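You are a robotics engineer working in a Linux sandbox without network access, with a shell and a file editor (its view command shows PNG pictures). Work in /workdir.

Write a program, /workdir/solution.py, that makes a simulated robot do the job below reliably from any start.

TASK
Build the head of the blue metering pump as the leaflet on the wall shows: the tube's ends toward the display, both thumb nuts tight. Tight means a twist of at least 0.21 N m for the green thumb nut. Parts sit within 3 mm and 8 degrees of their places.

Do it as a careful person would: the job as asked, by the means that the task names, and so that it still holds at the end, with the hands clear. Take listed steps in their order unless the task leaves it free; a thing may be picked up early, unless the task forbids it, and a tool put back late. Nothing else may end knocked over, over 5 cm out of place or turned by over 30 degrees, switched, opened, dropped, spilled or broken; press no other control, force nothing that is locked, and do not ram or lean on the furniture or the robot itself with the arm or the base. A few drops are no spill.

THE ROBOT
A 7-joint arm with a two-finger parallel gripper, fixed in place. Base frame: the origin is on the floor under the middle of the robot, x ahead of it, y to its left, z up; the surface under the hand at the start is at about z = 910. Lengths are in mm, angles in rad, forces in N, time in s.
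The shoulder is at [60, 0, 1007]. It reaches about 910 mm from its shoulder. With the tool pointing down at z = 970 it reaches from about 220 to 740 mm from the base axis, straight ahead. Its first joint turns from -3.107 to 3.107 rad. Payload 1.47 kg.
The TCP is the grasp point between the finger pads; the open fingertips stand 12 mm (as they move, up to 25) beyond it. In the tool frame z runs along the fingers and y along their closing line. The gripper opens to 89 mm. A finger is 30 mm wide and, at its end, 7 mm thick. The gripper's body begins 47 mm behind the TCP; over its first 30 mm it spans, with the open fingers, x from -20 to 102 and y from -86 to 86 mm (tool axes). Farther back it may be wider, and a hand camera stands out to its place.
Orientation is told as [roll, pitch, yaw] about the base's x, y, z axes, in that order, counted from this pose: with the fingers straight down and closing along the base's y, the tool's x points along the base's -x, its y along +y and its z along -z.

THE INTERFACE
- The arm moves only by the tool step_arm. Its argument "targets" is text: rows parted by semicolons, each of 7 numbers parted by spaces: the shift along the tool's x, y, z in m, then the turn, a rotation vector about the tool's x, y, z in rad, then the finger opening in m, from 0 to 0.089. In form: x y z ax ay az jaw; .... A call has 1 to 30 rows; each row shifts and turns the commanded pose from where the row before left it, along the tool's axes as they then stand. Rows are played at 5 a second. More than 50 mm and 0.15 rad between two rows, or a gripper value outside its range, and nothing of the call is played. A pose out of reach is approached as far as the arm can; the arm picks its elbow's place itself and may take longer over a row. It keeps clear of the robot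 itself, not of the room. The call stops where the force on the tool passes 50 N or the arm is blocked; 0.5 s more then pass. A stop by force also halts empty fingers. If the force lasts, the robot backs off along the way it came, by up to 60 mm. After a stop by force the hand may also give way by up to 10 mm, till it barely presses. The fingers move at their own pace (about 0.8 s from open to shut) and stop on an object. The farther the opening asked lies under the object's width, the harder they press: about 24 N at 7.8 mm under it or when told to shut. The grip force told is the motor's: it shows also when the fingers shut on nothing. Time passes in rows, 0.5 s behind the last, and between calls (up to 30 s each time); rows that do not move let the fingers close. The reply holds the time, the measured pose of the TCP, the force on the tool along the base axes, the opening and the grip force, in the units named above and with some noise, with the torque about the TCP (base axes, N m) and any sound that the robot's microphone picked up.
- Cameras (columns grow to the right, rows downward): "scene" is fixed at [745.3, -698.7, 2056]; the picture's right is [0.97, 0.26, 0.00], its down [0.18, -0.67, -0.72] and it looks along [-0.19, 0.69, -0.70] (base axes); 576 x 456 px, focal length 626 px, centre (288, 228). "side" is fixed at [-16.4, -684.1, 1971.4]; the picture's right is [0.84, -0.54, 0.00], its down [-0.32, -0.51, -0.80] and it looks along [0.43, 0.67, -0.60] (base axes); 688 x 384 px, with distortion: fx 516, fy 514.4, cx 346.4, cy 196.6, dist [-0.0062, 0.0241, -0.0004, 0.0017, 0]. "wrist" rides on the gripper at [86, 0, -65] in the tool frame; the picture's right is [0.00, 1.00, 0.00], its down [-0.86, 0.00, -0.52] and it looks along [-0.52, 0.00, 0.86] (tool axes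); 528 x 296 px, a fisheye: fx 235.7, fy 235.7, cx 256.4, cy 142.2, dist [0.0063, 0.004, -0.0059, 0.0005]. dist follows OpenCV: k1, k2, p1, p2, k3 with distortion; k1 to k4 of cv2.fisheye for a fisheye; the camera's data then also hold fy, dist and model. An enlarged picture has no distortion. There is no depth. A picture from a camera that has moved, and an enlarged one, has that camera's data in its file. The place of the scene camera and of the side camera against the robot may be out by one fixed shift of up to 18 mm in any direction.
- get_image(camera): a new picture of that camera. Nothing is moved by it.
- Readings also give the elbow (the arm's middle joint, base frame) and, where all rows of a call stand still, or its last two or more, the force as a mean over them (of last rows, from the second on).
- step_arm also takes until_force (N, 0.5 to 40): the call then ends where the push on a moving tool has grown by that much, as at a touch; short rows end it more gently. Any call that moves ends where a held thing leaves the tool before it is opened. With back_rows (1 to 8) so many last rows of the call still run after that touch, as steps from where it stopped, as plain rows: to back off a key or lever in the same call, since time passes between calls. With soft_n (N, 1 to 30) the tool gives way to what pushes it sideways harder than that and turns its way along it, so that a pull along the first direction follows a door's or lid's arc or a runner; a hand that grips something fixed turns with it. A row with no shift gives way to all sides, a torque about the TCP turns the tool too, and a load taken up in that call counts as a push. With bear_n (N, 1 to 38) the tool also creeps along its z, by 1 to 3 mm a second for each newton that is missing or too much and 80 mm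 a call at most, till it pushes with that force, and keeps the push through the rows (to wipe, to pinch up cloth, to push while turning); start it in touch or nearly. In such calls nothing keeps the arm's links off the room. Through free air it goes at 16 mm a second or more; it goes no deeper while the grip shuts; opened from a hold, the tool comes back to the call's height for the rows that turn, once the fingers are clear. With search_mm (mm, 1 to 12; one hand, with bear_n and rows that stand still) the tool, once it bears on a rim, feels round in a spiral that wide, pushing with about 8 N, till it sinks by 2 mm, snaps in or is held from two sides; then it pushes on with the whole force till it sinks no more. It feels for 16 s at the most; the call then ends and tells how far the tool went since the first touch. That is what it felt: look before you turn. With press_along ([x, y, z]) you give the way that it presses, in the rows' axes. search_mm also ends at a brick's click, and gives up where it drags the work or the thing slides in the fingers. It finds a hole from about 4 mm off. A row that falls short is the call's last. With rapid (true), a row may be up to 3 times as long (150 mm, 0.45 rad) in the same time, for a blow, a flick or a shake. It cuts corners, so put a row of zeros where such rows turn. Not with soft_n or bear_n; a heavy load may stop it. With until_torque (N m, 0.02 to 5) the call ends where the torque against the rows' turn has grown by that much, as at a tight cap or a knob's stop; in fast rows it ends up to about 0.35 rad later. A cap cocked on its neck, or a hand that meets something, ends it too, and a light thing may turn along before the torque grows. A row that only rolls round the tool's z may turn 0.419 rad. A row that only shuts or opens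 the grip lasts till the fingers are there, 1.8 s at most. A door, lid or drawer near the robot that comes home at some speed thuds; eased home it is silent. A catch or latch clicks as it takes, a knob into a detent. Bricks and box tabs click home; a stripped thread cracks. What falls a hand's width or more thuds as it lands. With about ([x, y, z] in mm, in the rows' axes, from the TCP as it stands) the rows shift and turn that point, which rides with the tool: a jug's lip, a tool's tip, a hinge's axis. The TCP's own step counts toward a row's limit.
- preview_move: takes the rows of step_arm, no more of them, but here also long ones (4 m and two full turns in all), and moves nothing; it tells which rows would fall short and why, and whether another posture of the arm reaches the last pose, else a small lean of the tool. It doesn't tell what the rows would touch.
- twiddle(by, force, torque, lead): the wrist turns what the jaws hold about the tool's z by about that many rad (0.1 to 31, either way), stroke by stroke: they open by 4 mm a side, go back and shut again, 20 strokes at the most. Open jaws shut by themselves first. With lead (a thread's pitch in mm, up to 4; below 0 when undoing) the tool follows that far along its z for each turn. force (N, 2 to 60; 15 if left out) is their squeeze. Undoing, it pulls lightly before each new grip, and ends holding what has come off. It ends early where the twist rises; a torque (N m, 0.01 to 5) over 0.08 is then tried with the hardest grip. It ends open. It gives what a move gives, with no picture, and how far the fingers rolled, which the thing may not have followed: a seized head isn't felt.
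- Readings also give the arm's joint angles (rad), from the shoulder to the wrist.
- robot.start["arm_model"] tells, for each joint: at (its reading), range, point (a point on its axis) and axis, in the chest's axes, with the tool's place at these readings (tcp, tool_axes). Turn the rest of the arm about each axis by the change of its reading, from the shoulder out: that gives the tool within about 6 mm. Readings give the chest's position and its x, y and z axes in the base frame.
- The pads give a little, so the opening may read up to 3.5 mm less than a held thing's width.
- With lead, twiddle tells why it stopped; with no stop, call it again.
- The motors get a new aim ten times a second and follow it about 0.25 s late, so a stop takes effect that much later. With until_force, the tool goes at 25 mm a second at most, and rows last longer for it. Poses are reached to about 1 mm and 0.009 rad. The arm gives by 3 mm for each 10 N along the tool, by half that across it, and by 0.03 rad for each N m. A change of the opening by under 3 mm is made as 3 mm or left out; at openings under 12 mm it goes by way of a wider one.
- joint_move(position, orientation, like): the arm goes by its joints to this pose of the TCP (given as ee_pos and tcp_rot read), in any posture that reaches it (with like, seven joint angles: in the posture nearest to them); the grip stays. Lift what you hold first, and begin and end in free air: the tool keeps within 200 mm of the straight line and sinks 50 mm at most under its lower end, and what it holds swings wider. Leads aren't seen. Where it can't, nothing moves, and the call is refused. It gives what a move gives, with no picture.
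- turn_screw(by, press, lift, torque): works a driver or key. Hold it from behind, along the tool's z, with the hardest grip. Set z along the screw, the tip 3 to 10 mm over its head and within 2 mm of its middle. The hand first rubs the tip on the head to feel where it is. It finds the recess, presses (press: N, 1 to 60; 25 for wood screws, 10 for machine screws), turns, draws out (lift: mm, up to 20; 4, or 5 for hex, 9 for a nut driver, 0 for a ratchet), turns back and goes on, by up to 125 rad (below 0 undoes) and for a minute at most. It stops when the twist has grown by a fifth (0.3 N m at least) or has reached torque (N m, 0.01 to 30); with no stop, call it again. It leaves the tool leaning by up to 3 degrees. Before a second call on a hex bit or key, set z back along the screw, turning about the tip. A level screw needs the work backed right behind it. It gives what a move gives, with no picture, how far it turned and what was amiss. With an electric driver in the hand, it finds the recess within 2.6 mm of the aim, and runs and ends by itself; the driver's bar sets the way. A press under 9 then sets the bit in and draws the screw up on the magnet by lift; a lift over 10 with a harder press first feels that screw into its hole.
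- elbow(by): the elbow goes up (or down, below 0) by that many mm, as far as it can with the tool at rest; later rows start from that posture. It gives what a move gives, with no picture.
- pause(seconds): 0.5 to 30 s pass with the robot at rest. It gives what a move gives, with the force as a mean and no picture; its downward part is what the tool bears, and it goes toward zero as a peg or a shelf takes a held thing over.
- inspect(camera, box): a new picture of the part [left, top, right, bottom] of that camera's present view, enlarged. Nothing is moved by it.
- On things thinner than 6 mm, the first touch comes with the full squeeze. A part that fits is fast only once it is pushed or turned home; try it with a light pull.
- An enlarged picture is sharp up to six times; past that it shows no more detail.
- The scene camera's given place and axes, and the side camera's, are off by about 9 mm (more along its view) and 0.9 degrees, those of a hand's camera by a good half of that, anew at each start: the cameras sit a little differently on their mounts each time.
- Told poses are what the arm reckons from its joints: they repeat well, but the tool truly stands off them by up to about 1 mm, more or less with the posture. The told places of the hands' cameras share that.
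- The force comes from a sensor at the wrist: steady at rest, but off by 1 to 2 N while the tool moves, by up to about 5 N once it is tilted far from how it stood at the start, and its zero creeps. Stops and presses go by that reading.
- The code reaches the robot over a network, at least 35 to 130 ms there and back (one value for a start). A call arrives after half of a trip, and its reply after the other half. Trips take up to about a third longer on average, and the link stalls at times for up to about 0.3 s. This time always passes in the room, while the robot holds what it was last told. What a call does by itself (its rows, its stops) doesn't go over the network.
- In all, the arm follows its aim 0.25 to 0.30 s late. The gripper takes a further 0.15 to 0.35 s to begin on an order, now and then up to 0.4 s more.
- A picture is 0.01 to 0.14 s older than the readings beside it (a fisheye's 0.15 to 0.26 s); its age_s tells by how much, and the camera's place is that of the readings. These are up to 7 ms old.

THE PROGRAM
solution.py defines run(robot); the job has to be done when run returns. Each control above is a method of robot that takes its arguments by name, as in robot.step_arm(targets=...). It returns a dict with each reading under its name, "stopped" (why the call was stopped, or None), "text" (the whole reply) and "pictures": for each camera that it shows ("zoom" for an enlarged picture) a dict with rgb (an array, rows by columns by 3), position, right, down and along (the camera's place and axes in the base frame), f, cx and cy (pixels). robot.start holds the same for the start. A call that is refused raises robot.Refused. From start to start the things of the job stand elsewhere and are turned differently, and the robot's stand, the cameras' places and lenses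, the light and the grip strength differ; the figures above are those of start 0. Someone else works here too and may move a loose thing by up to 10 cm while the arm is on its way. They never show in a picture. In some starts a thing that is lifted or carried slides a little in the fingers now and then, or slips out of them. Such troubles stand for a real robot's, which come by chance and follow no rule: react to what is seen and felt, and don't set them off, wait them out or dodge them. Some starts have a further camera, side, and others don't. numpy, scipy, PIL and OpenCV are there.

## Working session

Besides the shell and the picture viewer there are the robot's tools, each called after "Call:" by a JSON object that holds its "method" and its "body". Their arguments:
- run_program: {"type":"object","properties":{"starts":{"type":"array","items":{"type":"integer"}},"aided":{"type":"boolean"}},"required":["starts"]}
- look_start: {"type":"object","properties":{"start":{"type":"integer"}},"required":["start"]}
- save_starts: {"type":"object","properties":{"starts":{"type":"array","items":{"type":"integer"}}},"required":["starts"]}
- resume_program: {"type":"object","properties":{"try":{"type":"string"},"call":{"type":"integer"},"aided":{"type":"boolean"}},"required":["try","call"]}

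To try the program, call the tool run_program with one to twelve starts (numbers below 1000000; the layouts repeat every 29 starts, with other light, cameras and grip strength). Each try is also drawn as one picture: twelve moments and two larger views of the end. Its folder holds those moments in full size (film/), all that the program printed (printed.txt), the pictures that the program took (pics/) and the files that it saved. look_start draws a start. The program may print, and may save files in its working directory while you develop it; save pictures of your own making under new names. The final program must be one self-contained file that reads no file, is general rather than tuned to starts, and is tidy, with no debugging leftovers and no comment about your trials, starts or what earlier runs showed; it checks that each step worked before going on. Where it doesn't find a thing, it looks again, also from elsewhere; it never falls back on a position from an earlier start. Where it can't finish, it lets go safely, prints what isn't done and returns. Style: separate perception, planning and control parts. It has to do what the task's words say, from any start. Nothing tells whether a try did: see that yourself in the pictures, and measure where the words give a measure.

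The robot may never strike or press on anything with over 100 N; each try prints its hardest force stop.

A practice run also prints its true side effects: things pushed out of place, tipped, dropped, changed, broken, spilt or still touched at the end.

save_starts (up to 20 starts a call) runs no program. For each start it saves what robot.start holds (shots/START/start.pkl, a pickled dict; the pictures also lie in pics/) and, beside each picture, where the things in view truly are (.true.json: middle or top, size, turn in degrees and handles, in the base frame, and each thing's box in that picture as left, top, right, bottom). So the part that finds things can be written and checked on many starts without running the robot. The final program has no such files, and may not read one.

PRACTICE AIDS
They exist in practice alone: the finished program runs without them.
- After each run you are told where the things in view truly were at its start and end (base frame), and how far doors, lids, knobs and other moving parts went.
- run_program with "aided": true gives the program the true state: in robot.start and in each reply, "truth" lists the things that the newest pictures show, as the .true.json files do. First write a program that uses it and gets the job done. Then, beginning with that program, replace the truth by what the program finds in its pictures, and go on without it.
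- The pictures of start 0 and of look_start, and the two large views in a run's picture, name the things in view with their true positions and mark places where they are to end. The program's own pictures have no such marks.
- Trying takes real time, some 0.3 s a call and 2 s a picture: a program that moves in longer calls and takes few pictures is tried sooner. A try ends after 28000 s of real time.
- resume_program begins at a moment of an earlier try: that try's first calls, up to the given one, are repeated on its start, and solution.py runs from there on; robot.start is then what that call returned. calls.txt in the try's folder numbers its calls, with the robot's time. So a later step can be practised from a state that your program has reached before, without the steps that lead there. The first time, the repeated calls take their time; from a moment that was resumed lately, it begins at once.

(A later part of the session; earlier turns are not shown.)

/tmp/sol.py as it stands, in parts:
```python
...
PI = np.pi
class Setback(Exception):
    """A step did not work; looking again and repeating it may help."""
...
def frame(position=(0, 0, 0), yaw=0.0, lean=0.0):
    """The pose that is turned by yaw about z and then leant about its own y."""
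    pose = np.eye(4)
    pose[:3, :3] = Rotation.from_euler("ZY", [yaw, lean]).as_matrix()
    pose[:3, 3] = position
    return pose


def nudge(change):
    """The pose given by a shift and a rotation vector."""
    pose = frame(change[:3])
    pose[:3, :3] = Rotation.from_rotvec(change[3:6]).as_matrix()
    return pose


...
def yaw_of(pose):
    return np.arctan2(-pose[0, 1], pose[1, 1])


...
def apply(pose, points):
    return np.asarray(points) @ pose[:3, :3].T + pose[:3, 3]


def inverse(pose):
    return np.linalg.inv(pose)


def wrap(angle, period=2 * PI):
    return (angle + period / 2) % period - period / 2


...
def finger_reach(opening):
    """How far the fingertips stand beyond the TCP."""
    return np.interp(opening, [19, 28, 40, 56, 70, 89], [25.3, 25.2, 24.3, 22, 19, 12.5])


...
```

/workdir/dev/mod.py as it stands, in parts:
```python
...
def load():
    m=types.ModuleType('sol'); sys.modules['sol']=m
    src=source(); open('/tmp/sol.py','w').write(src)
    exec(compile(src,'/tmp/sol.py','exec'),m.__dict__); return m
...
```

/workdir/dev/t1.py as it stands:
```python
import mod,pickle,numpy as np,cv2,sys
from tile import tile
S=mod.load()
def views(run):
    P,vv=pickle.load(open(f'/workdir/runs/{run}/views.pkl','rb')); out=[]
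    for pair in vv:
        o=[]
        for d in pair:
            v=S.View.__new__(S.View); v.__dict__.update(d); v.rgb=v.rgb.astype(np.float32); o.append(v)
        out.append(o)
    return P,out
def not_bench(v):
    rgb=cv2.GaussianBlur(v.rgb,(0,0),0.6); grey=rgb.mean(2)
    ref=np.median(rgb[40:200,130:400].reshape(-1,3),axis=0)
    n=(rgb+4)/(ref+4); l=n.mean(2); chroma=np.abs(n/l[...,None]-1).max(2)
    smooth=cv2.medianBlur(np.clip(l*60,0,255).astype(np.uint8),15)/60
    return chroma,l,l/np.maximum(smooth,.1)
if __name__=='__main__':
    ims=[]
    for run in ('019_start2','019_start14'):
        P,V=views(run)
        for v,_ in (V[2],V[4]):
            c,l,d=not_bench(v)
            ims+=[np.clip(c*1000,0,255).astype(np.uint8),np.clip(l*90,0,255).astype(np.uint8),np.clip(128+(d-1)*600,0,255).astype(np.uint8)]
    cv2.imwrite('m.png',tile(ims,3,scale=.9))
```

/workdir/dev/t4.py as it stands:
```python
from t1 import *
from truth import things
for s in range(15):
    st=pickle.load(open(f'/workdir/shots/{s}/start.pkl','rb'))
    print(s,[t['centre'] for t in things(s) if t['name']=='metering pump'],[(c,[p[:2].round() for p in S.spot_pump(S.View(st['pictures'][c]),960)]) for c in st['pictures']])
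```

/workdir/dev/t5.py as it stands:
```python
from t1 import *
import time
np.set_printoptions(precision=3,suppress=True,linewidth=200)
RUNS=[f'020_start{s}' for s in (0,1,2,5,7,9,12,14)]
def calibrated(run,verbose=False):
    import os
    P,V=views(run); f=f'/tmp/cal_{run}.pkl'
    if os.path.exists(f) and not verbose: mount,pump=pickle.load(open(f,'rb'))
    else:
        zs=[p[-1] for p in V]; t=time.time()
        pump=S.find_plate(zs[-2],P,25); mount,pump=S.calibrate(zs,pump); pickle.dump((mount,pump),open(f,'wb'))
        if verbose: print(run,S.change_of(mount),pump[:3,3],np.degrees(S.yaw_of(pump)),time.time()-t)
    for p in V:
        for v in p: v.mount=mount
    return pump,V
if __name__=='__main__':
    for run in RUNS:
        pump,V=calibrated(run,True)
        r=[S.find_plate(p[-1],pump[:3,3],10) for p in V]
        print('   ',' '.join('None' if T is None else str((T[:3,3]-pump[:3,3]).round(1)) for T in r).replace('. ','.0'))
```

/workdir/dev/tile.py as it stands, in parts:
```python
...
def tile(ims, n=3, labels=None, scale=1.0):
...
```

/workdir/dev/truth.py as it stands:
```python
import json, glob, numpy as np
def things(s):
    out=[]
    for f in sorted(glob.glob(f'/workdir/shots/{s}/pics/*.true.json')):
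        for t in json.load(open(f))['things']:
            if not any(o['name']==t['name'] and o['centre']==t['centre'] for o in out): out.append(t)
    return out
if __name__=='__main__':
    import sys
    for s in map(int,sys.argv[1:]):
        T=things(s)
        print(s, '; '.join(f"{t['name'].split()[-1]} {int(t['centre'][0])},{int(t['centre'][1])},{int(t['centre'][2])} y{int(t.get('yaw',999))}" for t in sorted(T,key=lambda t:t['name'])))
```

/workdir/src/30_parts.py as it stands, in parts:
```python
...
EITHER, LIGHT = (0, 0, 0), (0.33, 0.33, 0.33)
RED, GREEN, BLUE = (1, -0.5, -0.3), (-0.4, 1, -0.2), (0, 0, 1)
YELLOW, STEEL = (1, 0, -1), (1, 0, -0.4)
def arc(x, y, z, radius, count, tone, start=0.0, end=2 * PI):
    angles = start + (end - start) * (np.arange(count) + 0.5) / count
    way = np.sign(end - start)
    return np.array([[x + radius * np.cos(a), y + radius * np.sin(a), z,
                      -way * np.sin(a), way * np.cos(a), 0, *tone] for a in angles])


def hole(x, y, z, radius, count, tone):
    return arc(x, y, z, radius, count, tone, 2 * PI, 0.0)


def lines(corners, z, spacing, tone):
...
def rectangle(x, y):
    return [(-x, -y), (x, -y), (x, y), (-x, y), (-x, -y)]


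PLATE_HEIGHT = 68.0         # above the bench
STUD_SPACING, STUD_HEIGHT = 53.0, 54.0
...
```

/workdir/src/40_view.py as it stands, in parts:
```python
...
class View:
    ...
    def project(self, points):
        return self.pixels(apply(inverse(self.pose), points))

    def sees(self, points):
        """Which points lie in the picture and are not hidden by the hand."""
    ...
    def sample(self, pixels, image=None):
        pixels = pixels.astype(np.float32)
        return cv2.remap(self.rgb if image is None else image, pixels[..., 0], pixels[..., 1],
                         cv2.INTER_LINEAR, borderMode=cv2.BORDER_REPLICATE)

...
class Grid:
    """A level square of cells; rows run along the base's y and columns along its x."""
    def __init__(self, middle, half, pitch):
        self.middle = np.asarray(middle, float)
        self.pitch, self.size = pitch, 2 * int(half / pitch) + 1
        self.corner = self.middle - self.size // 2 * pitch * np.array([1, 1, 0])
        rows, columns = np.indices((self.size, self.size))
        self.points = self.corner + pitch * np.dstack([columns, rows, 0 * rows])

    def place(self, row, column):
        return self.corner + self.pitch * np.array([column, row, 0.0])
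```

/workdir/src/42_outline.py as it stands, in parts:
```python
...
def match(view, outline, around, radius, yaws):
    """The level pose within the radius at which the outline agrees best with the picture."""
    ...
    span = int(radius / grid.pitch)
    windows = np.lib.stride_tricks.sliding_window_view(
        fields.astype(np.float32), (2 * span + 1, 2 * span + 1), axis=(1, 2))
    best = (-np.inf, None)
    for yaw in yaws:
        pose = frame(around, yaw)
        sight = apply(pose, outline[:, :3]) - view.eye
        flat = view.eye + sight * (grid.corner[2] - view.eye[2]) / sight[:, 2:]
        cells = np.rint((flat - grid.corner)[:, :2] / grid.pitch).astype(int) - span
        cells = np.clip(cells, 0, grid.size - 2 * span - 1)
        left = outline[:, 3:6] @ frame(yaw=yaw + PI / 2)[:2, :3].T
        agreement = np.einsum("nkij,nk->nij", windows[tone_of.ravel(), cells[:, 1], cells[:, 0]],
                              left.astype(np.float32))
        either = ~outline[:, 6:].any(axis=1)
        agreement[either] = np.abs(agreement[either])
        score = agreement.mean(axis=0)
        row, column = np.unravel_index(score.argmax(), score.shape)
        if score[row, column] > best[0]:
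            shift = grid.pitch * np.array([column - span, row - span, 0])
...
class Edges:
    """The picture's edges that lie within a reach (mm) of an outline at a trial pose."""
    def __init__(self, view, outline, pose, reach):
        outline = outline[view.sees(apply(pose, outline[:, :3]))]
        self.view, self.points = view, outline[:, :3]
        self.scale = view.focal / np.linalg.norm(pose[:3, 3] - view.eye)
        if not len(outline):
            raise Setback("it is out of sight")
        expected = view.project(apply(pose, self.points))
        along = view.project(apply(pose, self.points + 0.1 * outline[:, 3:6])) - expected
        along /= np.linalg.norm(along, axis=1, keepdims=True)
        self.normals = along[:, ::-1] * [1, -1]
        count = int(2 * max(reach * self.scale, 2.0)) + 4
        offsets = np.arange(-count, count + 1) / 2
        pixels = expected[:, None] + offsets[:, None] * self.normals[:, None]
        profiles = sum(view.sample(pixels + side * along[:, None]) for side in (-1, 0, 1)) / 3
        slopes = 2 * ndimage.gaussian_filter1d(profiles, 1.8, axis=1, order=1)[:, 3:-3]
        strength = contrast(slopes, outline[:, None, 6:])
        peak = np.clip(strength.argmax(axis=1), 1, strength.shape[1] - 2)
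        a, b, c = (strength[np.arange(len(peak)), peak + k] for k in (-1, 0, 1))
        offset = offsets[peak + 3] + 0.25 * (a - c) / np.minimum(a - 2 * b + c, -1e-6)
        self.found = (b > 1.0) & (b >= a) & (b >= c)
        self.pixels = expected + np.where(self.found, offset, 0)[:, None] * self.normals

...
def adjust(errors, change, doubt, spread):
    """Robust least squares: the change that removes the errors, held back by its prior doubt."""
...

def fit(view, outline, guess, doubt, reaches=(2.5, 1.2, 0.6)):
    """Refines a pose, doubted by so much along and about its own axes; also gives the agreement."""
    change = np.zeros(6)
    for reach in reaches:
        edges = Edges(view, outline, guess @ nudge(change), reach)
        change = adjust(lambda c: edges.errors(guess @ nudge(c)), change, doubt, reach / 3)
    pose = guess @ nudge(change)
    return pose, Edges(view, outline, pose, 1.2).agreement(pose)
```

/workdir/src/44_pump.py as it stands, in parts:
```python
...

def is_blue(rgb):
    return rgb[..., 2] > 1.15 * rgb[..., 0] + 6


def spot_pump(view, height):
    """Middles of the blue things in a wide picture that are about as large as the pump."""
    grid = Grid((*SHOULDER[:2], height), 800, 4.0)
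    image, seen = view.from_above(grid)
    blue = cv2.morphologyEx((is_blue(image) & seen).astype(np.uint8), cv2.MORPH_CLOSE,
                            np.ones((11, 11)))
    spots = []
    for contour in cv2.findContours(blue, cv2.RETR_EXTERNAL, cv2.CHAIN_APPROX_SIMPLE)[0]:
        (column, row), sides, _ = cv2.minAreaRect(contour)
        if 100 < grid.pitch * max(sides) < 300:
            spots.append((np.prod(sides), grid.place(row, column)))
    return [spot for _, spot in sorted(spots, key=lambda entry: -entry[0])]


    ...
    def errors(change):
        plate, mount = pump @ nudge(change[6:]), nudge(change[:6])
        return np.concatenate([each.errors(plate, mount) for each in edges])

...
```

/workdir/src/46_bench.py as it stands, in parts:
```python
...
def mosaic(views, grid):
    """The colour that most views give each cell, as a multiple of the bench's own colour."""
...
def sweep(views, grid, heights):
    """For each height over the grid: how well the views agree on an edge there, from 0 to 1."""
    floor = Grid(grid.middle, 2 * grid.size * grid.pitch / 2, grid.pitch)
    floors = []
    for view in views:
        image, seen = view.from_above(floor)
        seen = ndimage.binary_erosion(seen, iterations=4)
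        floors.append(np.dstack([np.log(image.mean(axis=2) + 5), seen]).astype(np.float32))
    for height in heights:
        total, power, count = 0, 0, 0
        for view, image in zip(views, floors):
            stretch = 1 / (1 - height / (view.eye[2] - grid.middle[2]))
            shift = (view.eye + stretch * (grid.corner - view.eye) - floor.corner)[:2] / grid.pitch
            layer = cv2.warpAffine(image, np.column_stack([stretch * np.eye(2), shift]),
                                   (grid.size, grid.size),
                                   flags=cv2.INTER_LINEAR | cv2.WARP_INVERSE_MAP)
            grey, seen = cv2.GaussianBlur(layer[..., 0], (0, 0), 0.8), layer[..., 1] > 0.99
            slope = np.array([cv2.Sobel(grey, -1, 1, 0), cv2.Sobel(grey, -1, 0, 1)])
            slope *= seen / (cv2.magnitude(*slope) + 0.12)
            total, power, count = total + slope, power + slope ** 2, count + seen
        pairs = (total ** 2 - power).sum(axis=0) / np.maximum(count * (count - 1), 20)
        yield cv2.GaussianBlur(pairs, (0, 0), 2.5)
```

View /workdir/dev/m.png

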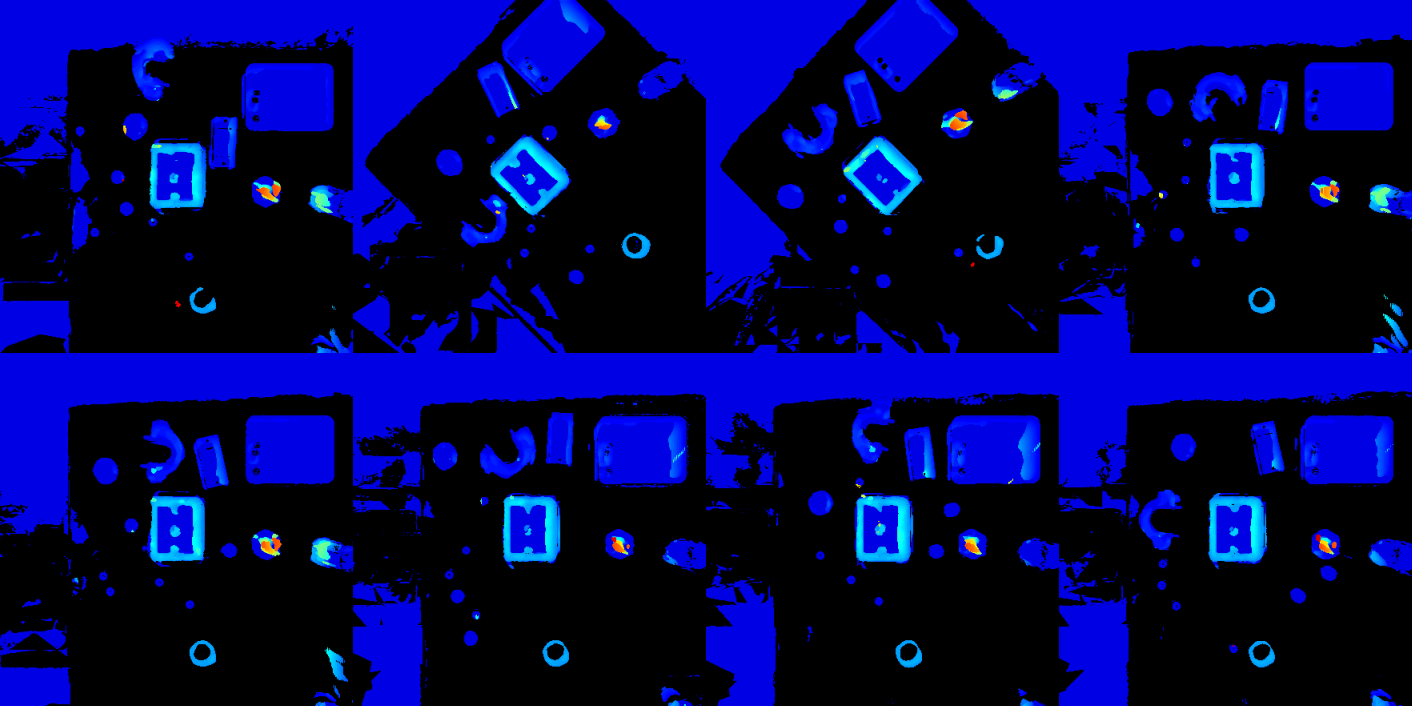

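```bash
cd /workdir/dev; cat > t7.py <<'E'
from t5 import *
from truth import things
from scipy import ndimage
out={}; ims=[]
for run in RUNS:
    pump,V=calibrated(run); C,D=pickle.load(open(f'/tmp/CD_{run}.pkl','rb')); g=S.Grid((*pump[:2,3],928),440,2.)
    for t in things(int(run.split('start')[1])):
        k=t['name'].split()[-1]; off={'rotor':(0,15),'roller':(0,6),'cassette':(0,44),'cover':(10,5),'nut':(0,8)}.get(k)
        if off is None: continue
        p=S.apply(S.frame(t['centre'],np.radians(t['yaw'])),[[*off,0]])[0]; c,r=np.rint((p-g.corner)[:2]/2).astype(int)
        out.setdefault(k,[]).append(C[r,c])
    P=S.frame(pump[:3,3],S.wrap(S.yaw_of(pump),np.pi))
    for v in (V[0][1],V[0][0],V[8][0]):
        yy,zz=np.meshgrid(np.arange(75,-75,-.7),np.arange(0,-68,-.7))
        pts=S.apply(P,np.c_[np.full(yy.size,-62.5),yy.ravel(),zz.ravel()])
        ims.append(np.ascontiguousarray(v.sample(v.project(pts).reshape(*yy.shape,2))[...,::-1]).astype(np.uint8))
for k,v in out.items():
    v=np.array(v); l=v.mean(1); n=v/l[:,None]; print(k,'light',l.min().round(2),l.max().round(2),'hue',n.min(0),n.max(0))
cv2.imwrite('m.png',tile(ims,6))
E
python3 t7.py
```

```text
rotor light 1.35 1.76 hue [1.339 1.116 0.306] [1.506 1.21  0.545]
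roller light 1.97 2.7 hue [0.921 1.003 0.966] [1.029 1.036 1.05 ]
cassette light 0.79 1.32 hue [1.475 0.665 0.479] [1.857 0.806 0.718]
cover light 1.67 1.79 hue [0.928 1.027 1.01 ] [0.956 1.035 1.042]
nut light 1.14 1.35 hue [0.661 1.349 0.866] [0.748 1.469 0.903]
```

View /workdir/dev/m.png

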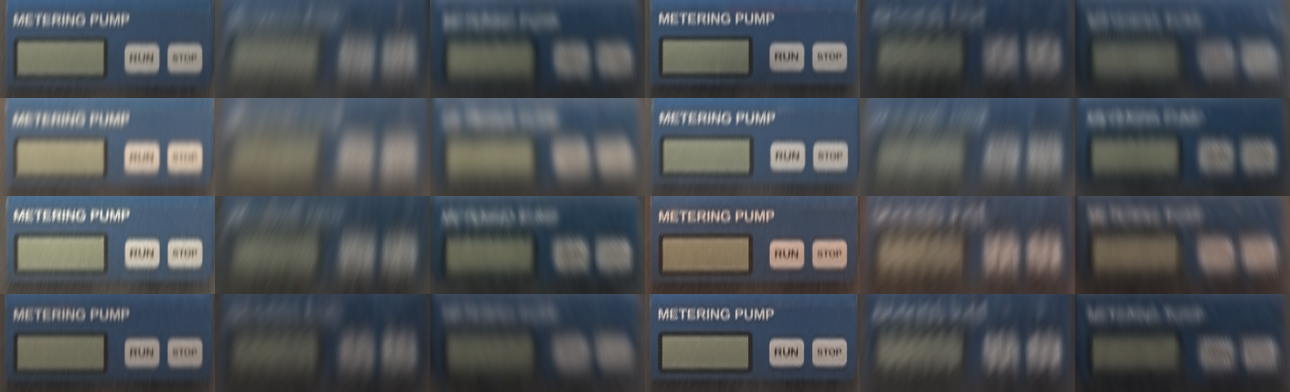

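```bash
cd /workdir/src
python3 - <<'E'
s=open('30_parts.py').read()
s=s[:s.index('PLATE_HEIGHT')]+'''def extrude(tops, floor=0.0):
    """Points that fill the columns from the given points down to the floor."""
    tops = np.reshape(tops, (-1, 3))
    layers = [tops - (0, 0, drop) for drop in np.arange(0, tops[:, 2].max(initial=floor) - floor + 1, 8)]
    points = np.vstack(layers)
    return points[points[:, 2] >= floor]


def grip_on(x, y, yaw, lean, width, tip):
    """The hand with its pads round (x, y) and the lowest corner of its fingertips at height tip."""
    tips = frame((x, y, tip + 15 * abs(np.sin(lean))), yaw, lean)
    return tips @ frame((0, 0, finger_reach(width)))


def grips_round(width, tip, leans):
    """Grips across a round part from every side, each with a penalty for its lean."""
    return [(grip_on(0, 0, yaw, lean, width, max(tip - 8 * lean, 1.5)), 25 * lean)
            for yaw, lean in product(np.arange(24) * PI / 12, leans)]


@dataclass(eq=False)
class Kind:
    name: str
    outline: np.ndarray
    size: tuple             # of its footprint, long side first
    shows: callable         # tells from (light, red, green, blue) of the bench map where it may lie
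    width: float            # between the pads
    grips: list             # (hand pose in the part's frame, penalty)
    turns: int              # how many turns about z leave it the same; 0 if it is round
    entry: float            # height over the plate of the shaft, pin or studs that take it
    floor: float            # height over the plate of what lies under the fingers at its seat
    rest: float = 0.0       # height over the bench at which it lies ready
    thread: float = 0.0     # how far over its seat it comes to bear on a thread
    extras: tuple = ()      # points of its body beyond the outline

    def __post_init__(self):
        self.solid = extrude(np.vstack([self.outline[:, :3], *self.extras]))
        self.box = np.array([self.solid.min(axis=0) * (1, 1, 0), self.solid.max(axis=0)])
        self.radius = np.linalg.norm(self.outline[:, :2], axis=1).max()
        self.height = self.box[1, 2]


PLATE_HEIGHT = 68.0         # over the bench
HOUSING = (62.5, 75.0)
STUDS, STUD_HEIGHT = (-53.0, 53.0), 54.0
PINS = [(22 * np.cos(k * PI / 2), 22 * np.sin(k * PI / 2)) for k in range(4)]
PLATE = lines(rectangle(55.7, 68.7), -0.35, 4.0, STEEL)
PUMP_SOLID = np.vstack([extrude(lines(rectangle(*HOUSING), 0, 5, EITHER)[:, :3], -PLATE_HEIGHT),
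                        *[extrude(arc(0, y, STUD_HEIGHT, 3, 6, EITHER)[:, :3]) for y in STUDS],
                        [(x, y, 0) for x, y in product(range(-60, 61, 15), range(-75, 76, 15))]])
BLOCK = [(39.5, 0), (39.5, -22), (64, -22), (64, 12), (47, 12)]

ROTOR = Kind(
    "rotor", np.vstack([arc(0, 0, 10, 27, 60, YELLOW),
                        lines(rectangle(5.4, 5.4)[::-1], 10, 1.5, YELLOW),
                        *[arc(x, y, 28, 1.85, 10, BLUE) for x, y in PINS]]),
    (54, 54), lambda light, red, green, blue: (green > 0.98) & (blue < 0.75) & (red > 1.15),
    width=54, grips=grips_round(54, 1.5, (0, 0.12)), turns=4, entry=16, floor=0)
ROLLER = Kind(
    "roller", np.vstack([arc(0, 0, 17.8, 9.25, 48, EITHER), hole(0, 0, 17.5, 3.4, 24, LIGHT)]),
    (19, 19), lambda light, red, green, blue: (light > 1.55) & (abs(red - blue) < 0.25),
    width=19, grips=grips_round(19, 8, (0, 0.15, 0.3)), turns=0, entry=28, floor=28)
CASSETTE = Kind(
    "cassette", np.vstack([arc(0, 0, 30, 48, 24, RED, 0.35, PI - 0.35),
                           arc(0, 0, 30, 39.5, 24, RED, PI, 0),
                           lines(BLOCK, 30, 3.5, RED),
                           lines([(-x, y) for x, y in BLOCK[::-1]], 30, 3.5, RED),
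                           *[hole(x, 0, 30, 3.6, 14, RED) for x in STUDS]]),
    (128, 70), lambda light, red, green, blue: (red > 1.25) & (green < 0.93),
    width=34, turns=1, entry=STUD_HEIGHT, floor=0,
    grips=[(grip_on(62.5 * side, -5, (facing > 0) * PI, -lean * side * facing, 34, 12 - 10 * lean),
            25 * lean + 8 * (facing != side))
           for side, facing, lean in product((-1, 1), (-1, 1), (0, 0.15, 0.3))],
    extras=([(x, y, 24) for x, y in product((-36, 36), (-30, -38, -46))],))
COVER = Kind(
    "cover", np.vstack([lines(rectangle(64, 28), 6, 3.0, EITHER),
                        *[hole(x, 0, 6, 3.6, 10, EITHER) for x in STUDS]]),
    (128, 56), lambda light, red, green, blue: (light > 1.3) & (red < 0.985) & (blue < 1.15),
    width=56, turns=2, entry=STUD_HEIGHT, floor=30, rest=18,
    grips=[(grip_on(x, 0, yaw, lean, 56, -3 - 15 * abs(lean)), 25 * abs(lean) + 0.25 * abs(x))
           for x, yaw, lean in product((-24, -12, 0, 12, 24), (0, PI),
                                       (-0.3, -0.15, 0, 0.15, 0.3, 0.45))])
NUT = Kind(
    "thumb nut", np.vstack([arc(0, 0, 16, 13.8, 48, GREEN), hole(0, 0, 15.8, 3.6, 24, GREEN)]),
    (28, 28), lambda light, red, green, blue: (green > 1.17) & (red < 0.9),
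    width=28, grips=grips_round(28, 4, (0, 0.15, 0.3, 0.45)), turns=0, entry=STUD_HEIGHT, floor=36,
    thread=6.5)
KINDS = (ROTOR, ROLLER, CASSETTE, COVER, NUT)


@dataclass(eq=False)
class Part:
    kind: Kind
    pose: np.ndarray


# The leaflet's steps, each with its seat: a roller's in the rotor's frame, the rest in the pump's.
# The cassette's arc goes to the back, which brings the tube's ends toward the display.
STEPS = [Part(ROTOR, frame()),
         *[Part(ROLLER, frame((x, y, 10))) for x, y in PINS],
         Part(CASSETTE, frame(yaw=-PI / 2)),
         Part(COVER, frame((0, 0, 30), PI / 2)),
         *[Part(NUT, frame((0, y, 36))) for y in STUDS]]
THREAD_PITCH = 1.0
TIGHT, TIGHTENING = 0.21, 0.3       # N m: the least that counts, and what is aimed for


'''
open('30_parts.py','w').write(s)

s=open('42_outline.py').read()
s=s.replace('''        if not len(outline):
            raise Setback("it is out of sight")
''','')
s=s[:s.index('def fit(')]+'''def fit(view, outline, guess, doubt, reaches=(2.5, 1.2, 0.6)):
    """Refines a pose, doubted by so much along and about its own axes; also gives the agreement."""
    change = np.zeros(6)
    for reach in (*reaches, None):
        pose = guess @ nudge(change)
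        if view.sees(apply(pose, outline[:, :3])).mean() < 0.2:
            return guess, 0.0
        edges = Edges(view, outline, pose, reach or 1.2)
        if reach is None:
            return pose, edges.agreement(pose)
        change = adjust(lambda c: edges.errors(guess @ nudge(c)), change, doubt, reach / 3)


def locate(view, kind, around, radius):
    """A part standing level within the radius of a point: its pose and how well that agrees."""
    yaws = np.arange(0, 2 * PI / kind.turns, 0.05) if kind.turns else [0.0]
    guess = match(view, kind.outline, around, radius, yaws)
    return fit(view, kind.outline, guess, (2, 2, 0.3, 1e-3, 1e-3, 0.05 if kind.turns else 1e-3))


'''
open('42_outline.py','w').write(s)

s=open('44_pump.py').read()
s=s.replace('''def is_blue(rgb):
    return rgb[..., 2] > 1.15 * rgb[..., 0] + 6
''','''def blueness(rgb):
    return np.log((rgb[..., 2] + 8) / (rgb[..., 0] + 8))
''')
s=s.replace('''    blue = cv2.morphologyEx((is_blue(image) & seen).astype(np.uint8), cv2.MORPH_CLOSE,
                            np.ones((11, 11)))
''','''    blue = seen & (blueness(image) > np.median(blueness(view.rgb)) + 0.35)
    blue = cv2.morphologyEx(blue.astype(np.uint8), cv2.MORPH_CLOSE, np.ones((11, 11)))
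''')
s+='''def face_the_display(views, pump):
    """The pump's pose with its display toward -x, judged by the long side that was seen best."""
    face = np.array([[(-HOUSING[0], y, z) for y in range(-65, 66, 2)] for z in range(-50, -2, 2)])
    sights = []
    for view, pose in product(views, (pump, pump @ frame(yaw=PI))):
        points = apply(pose, face.reshape(-1, 3))
        eye = apply(inverse(pose), view.eye) - face.mean(axis=(0, 1))
        if view.sees(points).mean() > 0.9:
            blue = blueness(view.sample(view.project(points).reshape(*face.shape[:2], 2)))
            panel = (blue[:12] < np.percentile(blue, 85) - 0.25).mean()
            sights.append((-eye[0] / np.linalg.norm(eye), panel, pose))
    slant, panel, pose = max(sights, key=lambda sight: sight[0], default=(0, 0, None))
    if slant < 0.1 or 0.15 < panel < 0.4:
        raise Setback("the pump's display was not made out")
    return pose if panel >= 0.4 else pose @ frame(yaw=PI)


'''
open('44_pump.py','w').write(s)

s=open('46_bench.py').read()
s+='''def spot_parts(views, grid, colours, bench):
    """The parts that seem to lie on the bench, going by colour and size."""
    light = colours.mean(axis=2)
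    parts = []
    for kind in KINDS:
        mask = kind.shows(light, *np.moveaxis(colours / light[..., None], 2, 0)).astype(np.uint8)
        mask = cv2.morphologyEx(mask, cv2.MORPH_CLOSE, np.ones((3, 3)))
        for contour in cv2.findContours(mask, cv2.RETR_EXTERNAL, cv2.CHAIN_APPROX_SIMPLE)[0]:
            (column, row), sides, _ = cv2.minAreaRect(contour)
            sides = grid.pitch * (np.sort(sides)[::-1] + 1)
            if (np.abs(sides - kind.size) > 0.25 * np.array(kind.size) + 4).any():
                continue
            spot = np.array([*grid.place(row, column)[:2], bench + kind.rest])
            body = apply(frame(spot), kind.outline[:, :3])
            view = max(views, key=lambda v: 2000 * v.sees(body).mean() - np.linalg.norm(v.eye - spot))
            pose, agreement = locate(view, kind, spot, 4 + 0.35 * kind.radius)
            if agreement > 0.5:
                parts.append(Part(kind, pose))
    return parts


def find_clutter(views, grid, colours, pump, parts):
    """Points that fill what else stands on the bench, and the walls round it."""
    bench = pump[2, 3] - PLATE_HEIGHT
    light = colours.mean(axis=2)
    plain = (np.abs(colours / light[..., None] - 1).max(axis=2) < 0.06) & (abs(light - 0.9) < 0.45)

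    # Glass shows little, so a faint edge counts where the thing also has a foot to stand on.
    needed = np.where(plain, 0.4, 0.17)
    heights = np.arange(8, 240, 4.0)
    scores = np.array(list(sweep(views, Grid((*grid.middle[:2], bench), grid.half, grid.pitch), heights)))
    peaks = (scores > needed) & (scores >= ndimage.maximum_filter1d(scores, 5, axis=0))
    tops = (peaks * heights[:, None, None]).max(axis=0)

    known = np.zeros(tops.shape, np.uint8)
    for solid in (apply(pump, PUMP_SOLID), *[apply(part.pose, part.kind.solid) for part in parts]):
        cv2.fillConvexPoly(known, cv2.convexHull(grid.cells(solid)), 1)
    labels, _ = ndimage.label(ndimage.binary_opening(plain, iterations=4))
    top = labels == np.bincount(labels[labels > 0]).argmax()
    room = cv2.convexHull(np.vstack([np.argwhere(top)[:, ::-1], grid.cells([np.zeros(3)])]).astype(np.int32))
    inside = cv2.fillConvexPoly(np.zeros_like(known), room, 1) > 0
    tops[ndimage.binary_dilation(known, iterations=6) | ~inside] = 0
    tops = ndimage.grey_opening(tops, size=2)

    tops = ndimage.maximum_filter(tops, size=3)[::2, ::2]
    things = np.column_stack([grid.points[::2, ::2, :2][tops > 10], bench + 3 + tops[tops > 10]])
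    corners = [grid.place(row, column)[:2] for column, row in [*room[:, 0], room[0, 0]]]
    walls = np.vstack([np.linspace(a, b, int(np.linalg.norm(b - a) / 12) + 1, endpoint=False)
                       for a, b in zip(corners, corners[1:])])
    return extrude(things, bench), extrude(np.column_stack([walls, 0 * walls[:, 0] + bench + 450]), bench)


'''
s=s.replace("floor = Grid(grid.middle, 2 * grid.size * grid.pitch / 2, grid.pitch)","floor = Grid(grid.middle, 2 * grid.half, grid.pitch)")
open('46_bench.py','w').write(s)

s=open('40_view.py').read()
s=s.replace('''        self.middle = np.asarray(middle, float)
        self.pitch, self.size = pitch, 2 * int(half / pitch) + 1
''','''        self.middle, self.half, self.pitch = np.asarray(middle, float), half, pitch
        self.size = 2 * int(half / pitch) + 1
''')
s=s.rstrip()+'''

    def cells(self, points):
        """(column, row) of the cells under the points."""
        return np.rint((points - self.corner)[:, :2] / self.pitch).astype(np.int32)


'''
open('40_view.py','w').write(s)
s=open('42_outline.py').read()
s=s.replace('''        cells = np.rint((flat - grid.corner)[:, :2] / grid.pitch).astype(int) - span
        cells = np.clip(cells, 0, grid.size - 2 * span - 1)
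''','''        cells = np.clip(grid.cells(flat) - span, 0, grid.size - 2 * span - 1)
''')
open('42_outline.py','w').write(s)
E
cd ../dev; cat > t6.py <<'E'
from t5 import *
from truth import things
ims=[]
for run in RUNS:
    pump,V=calibrated(run); t=time.time(); W=[p[0] for p in V[:9]]
    pump=S.face_the_display([p[1] for p in V[:9]],pump); bench=pump[2,3]-68
    g=S.Grid((*pump[:2,3],bench+18),440,2.); C=S.mosaic(W,g)
    parts=S.spot_parts(W,g,C,bench); t1=time.time()
    th,walls=S.find_clutter(W,g,C,pump,parts)
    T=things(int(run.split('start')[1])); o=''
    for p in parts:
        d,tt=min(((np.hypot(*(np.array(t['centre'][:2])-p.pose[:2,3])),t) for t in T if p.kind.name in t['name'] and 'rest' not in t['name']),key=lambda a:a[0])
        o+=f' {p.kind.name[:3]} {d:.1f}'+(f"/{np.degrees(S.wrap(S.yaw_of(p.pose)-np.radians(tt['yaw']),2*np.pi/p.kind.turns)):.0f}" if p.kind.turns else '')
    print(run,'%.0f'%np.degrees(S.yaw_of(pump)),o,len(th),len(walls),'%.1f %.1f'%(t1-t,time.time()-t1))
    pickle.dump((pump,[(p.kind.name,p.pose) for p in parts],th,walls),open(f'/tmp/scene_{run}.pkl','wb'))
    im=np.clip(C[...,::-1]*60,0,255).astype(np.uint8).copy()
    A=np.vstack([th,walls]); A=A[np.argsort(A[:,2])]; col=cv2.applyColorMap(np.clip(A[:,2]-bench,0,255).astype(np.uint8)[:,None],cv2.COLORMAP_JET)[:,0]
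    for (c,r),k in zip(g.cells(A),col):
        if 0<=c<g.size and 0<=r<g.size: im[r:r+2,c:c+2]=k
    ims.append(im[::-1])
cv2.imwrite('m.png',tile([np.ascontiguousarray(i) for i in ims],4,scale=.8))
E
python3 t6.py; python3 t4.py | sed 's/array//g; s/[][(),]//g' | cut -c1-150
```

```text
020_start0 -0  rot 1.6/0 rol 1.9 rol 0.8 rol 1.4 rol 1.2 cas 0.5/0 cov 0.7/-0 thu 1.5 thu 1.2 13931 14991 2.6 8.5
020_start1 45  rot 0.3/1 rol 0.8 rol 1.6 rol 1.0 rol 0.8 cas 0.9/-0 cov 0.9/0 cov 608.0/20 thu 0.1 thu 0.6 9825 14877 2.9 8.1
020_start2 45  rot 0.6/-2 rol 1.3 rol 1.9 rol 1.8 rol 0.9 cov 1.4/-0 thu 0.6 thu 1.3 15039 15048 2.2 8.1
020_start5 -0  rot 0.9/-0 rol 155.3 rol 1.3 rol 0.4 rol 1.0 rol 0.8 cas 1.0/1 cov 0.7/-0 cov 211.9/6 thu 0.3 thu 0.6 13859 15162 2.6 8.0
020_start7 -0  rot 1.4/-1 rol 359.6 rol 151.6 rol 0.4 rol 0.9 rol 1.1 rol 1.2 cas 1.1/-0 cov 0.4/-0 thu 0.8 thu 0.8 13312 15105 2.5 7.9
020_start9 -0  rot 0.7/0 rol 1.3 rol 0.6 rol 0.1 rol 0.8 cas 1.1/-0 cov 1.9/0 thu 0.5 thu 0.2 13122 14706 2.2 7.9
020_start12 -0  rot 0.8/-1 rol 167.2 rol 99.3 rol 0.7 rol 0.3 rol 0.4 rol 0.4 cas 0.8/0 cov 0.7/-0 thu 0.8 thu 0.6 12993 14991 2.3 7.8
020_start14 -0  rot 0.6/0 rol 0.2 rol 0.6 rol 0.9 rol 0.6 cas 1.2/0 cov 0.8/1 thu 0.8 13292 14991 2.3 8.1
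0  'scene' 518. 248. 'wrist' 473. 185.  418. -612. 'side' 476. 172.
1 350.0 449.0 971.0 'scene' 345. 388. 'wrist' 295. 420. 'side' 389. 452.
2 244.0 555.0 971.0 'scene' 225. 567. 'wrist' 276. 497. 'side' 283. 556.
3  'scene' 523. 279. 'wrist' 476. 232.  420. -564. 'side' 
4 465.0 220.0 971.0 'scene' 483. 167. 'wrist' 420. 191. 'side' 509. 176.
5 515.0 270.0 971.0 'scene' 524. 248. 'wrist' 475. 239. 'side' 483. 188.
6 515.0 170.0 971.0 'scene' 502. 159. 'wrist' 476. 136.  424. -670. 'side' 543. 129.
7 515.0 270.0 971.0 'scene' 504. 256. 'wrist' 425. 271. 'side' 507. 237.
8 515.0 170.0 971.0 'scene' 480. 116. 'wrist' 448. 179. 'side' 508. 148.
9 515.0 120.0 971.0 'scene' 520. 114. 'wrist' 456. 111. 'side' 554. 102.
10 465.0 170.0 971.0 'scene' 440.  95. 'wrist' 390. 168. 'side' 513. 131.
11 515.0 220.0 971.0 'scene' 482. 210. 'wrist' 454. 230. 'side' 518. 204.
12 515.0 120.0 971.0 'scene' 501.  79. 'wrist' 473. 152. 'side' 508. 112.
13 465.0 220.0 971.0 'scene' 475. 201. 'wrist' 424. 187.  362. -610. 'side' 485. 226.  804. -234.
14  'scene' 523. 101. 'wrist' 479.  87.  422. -738. 'side' 
```

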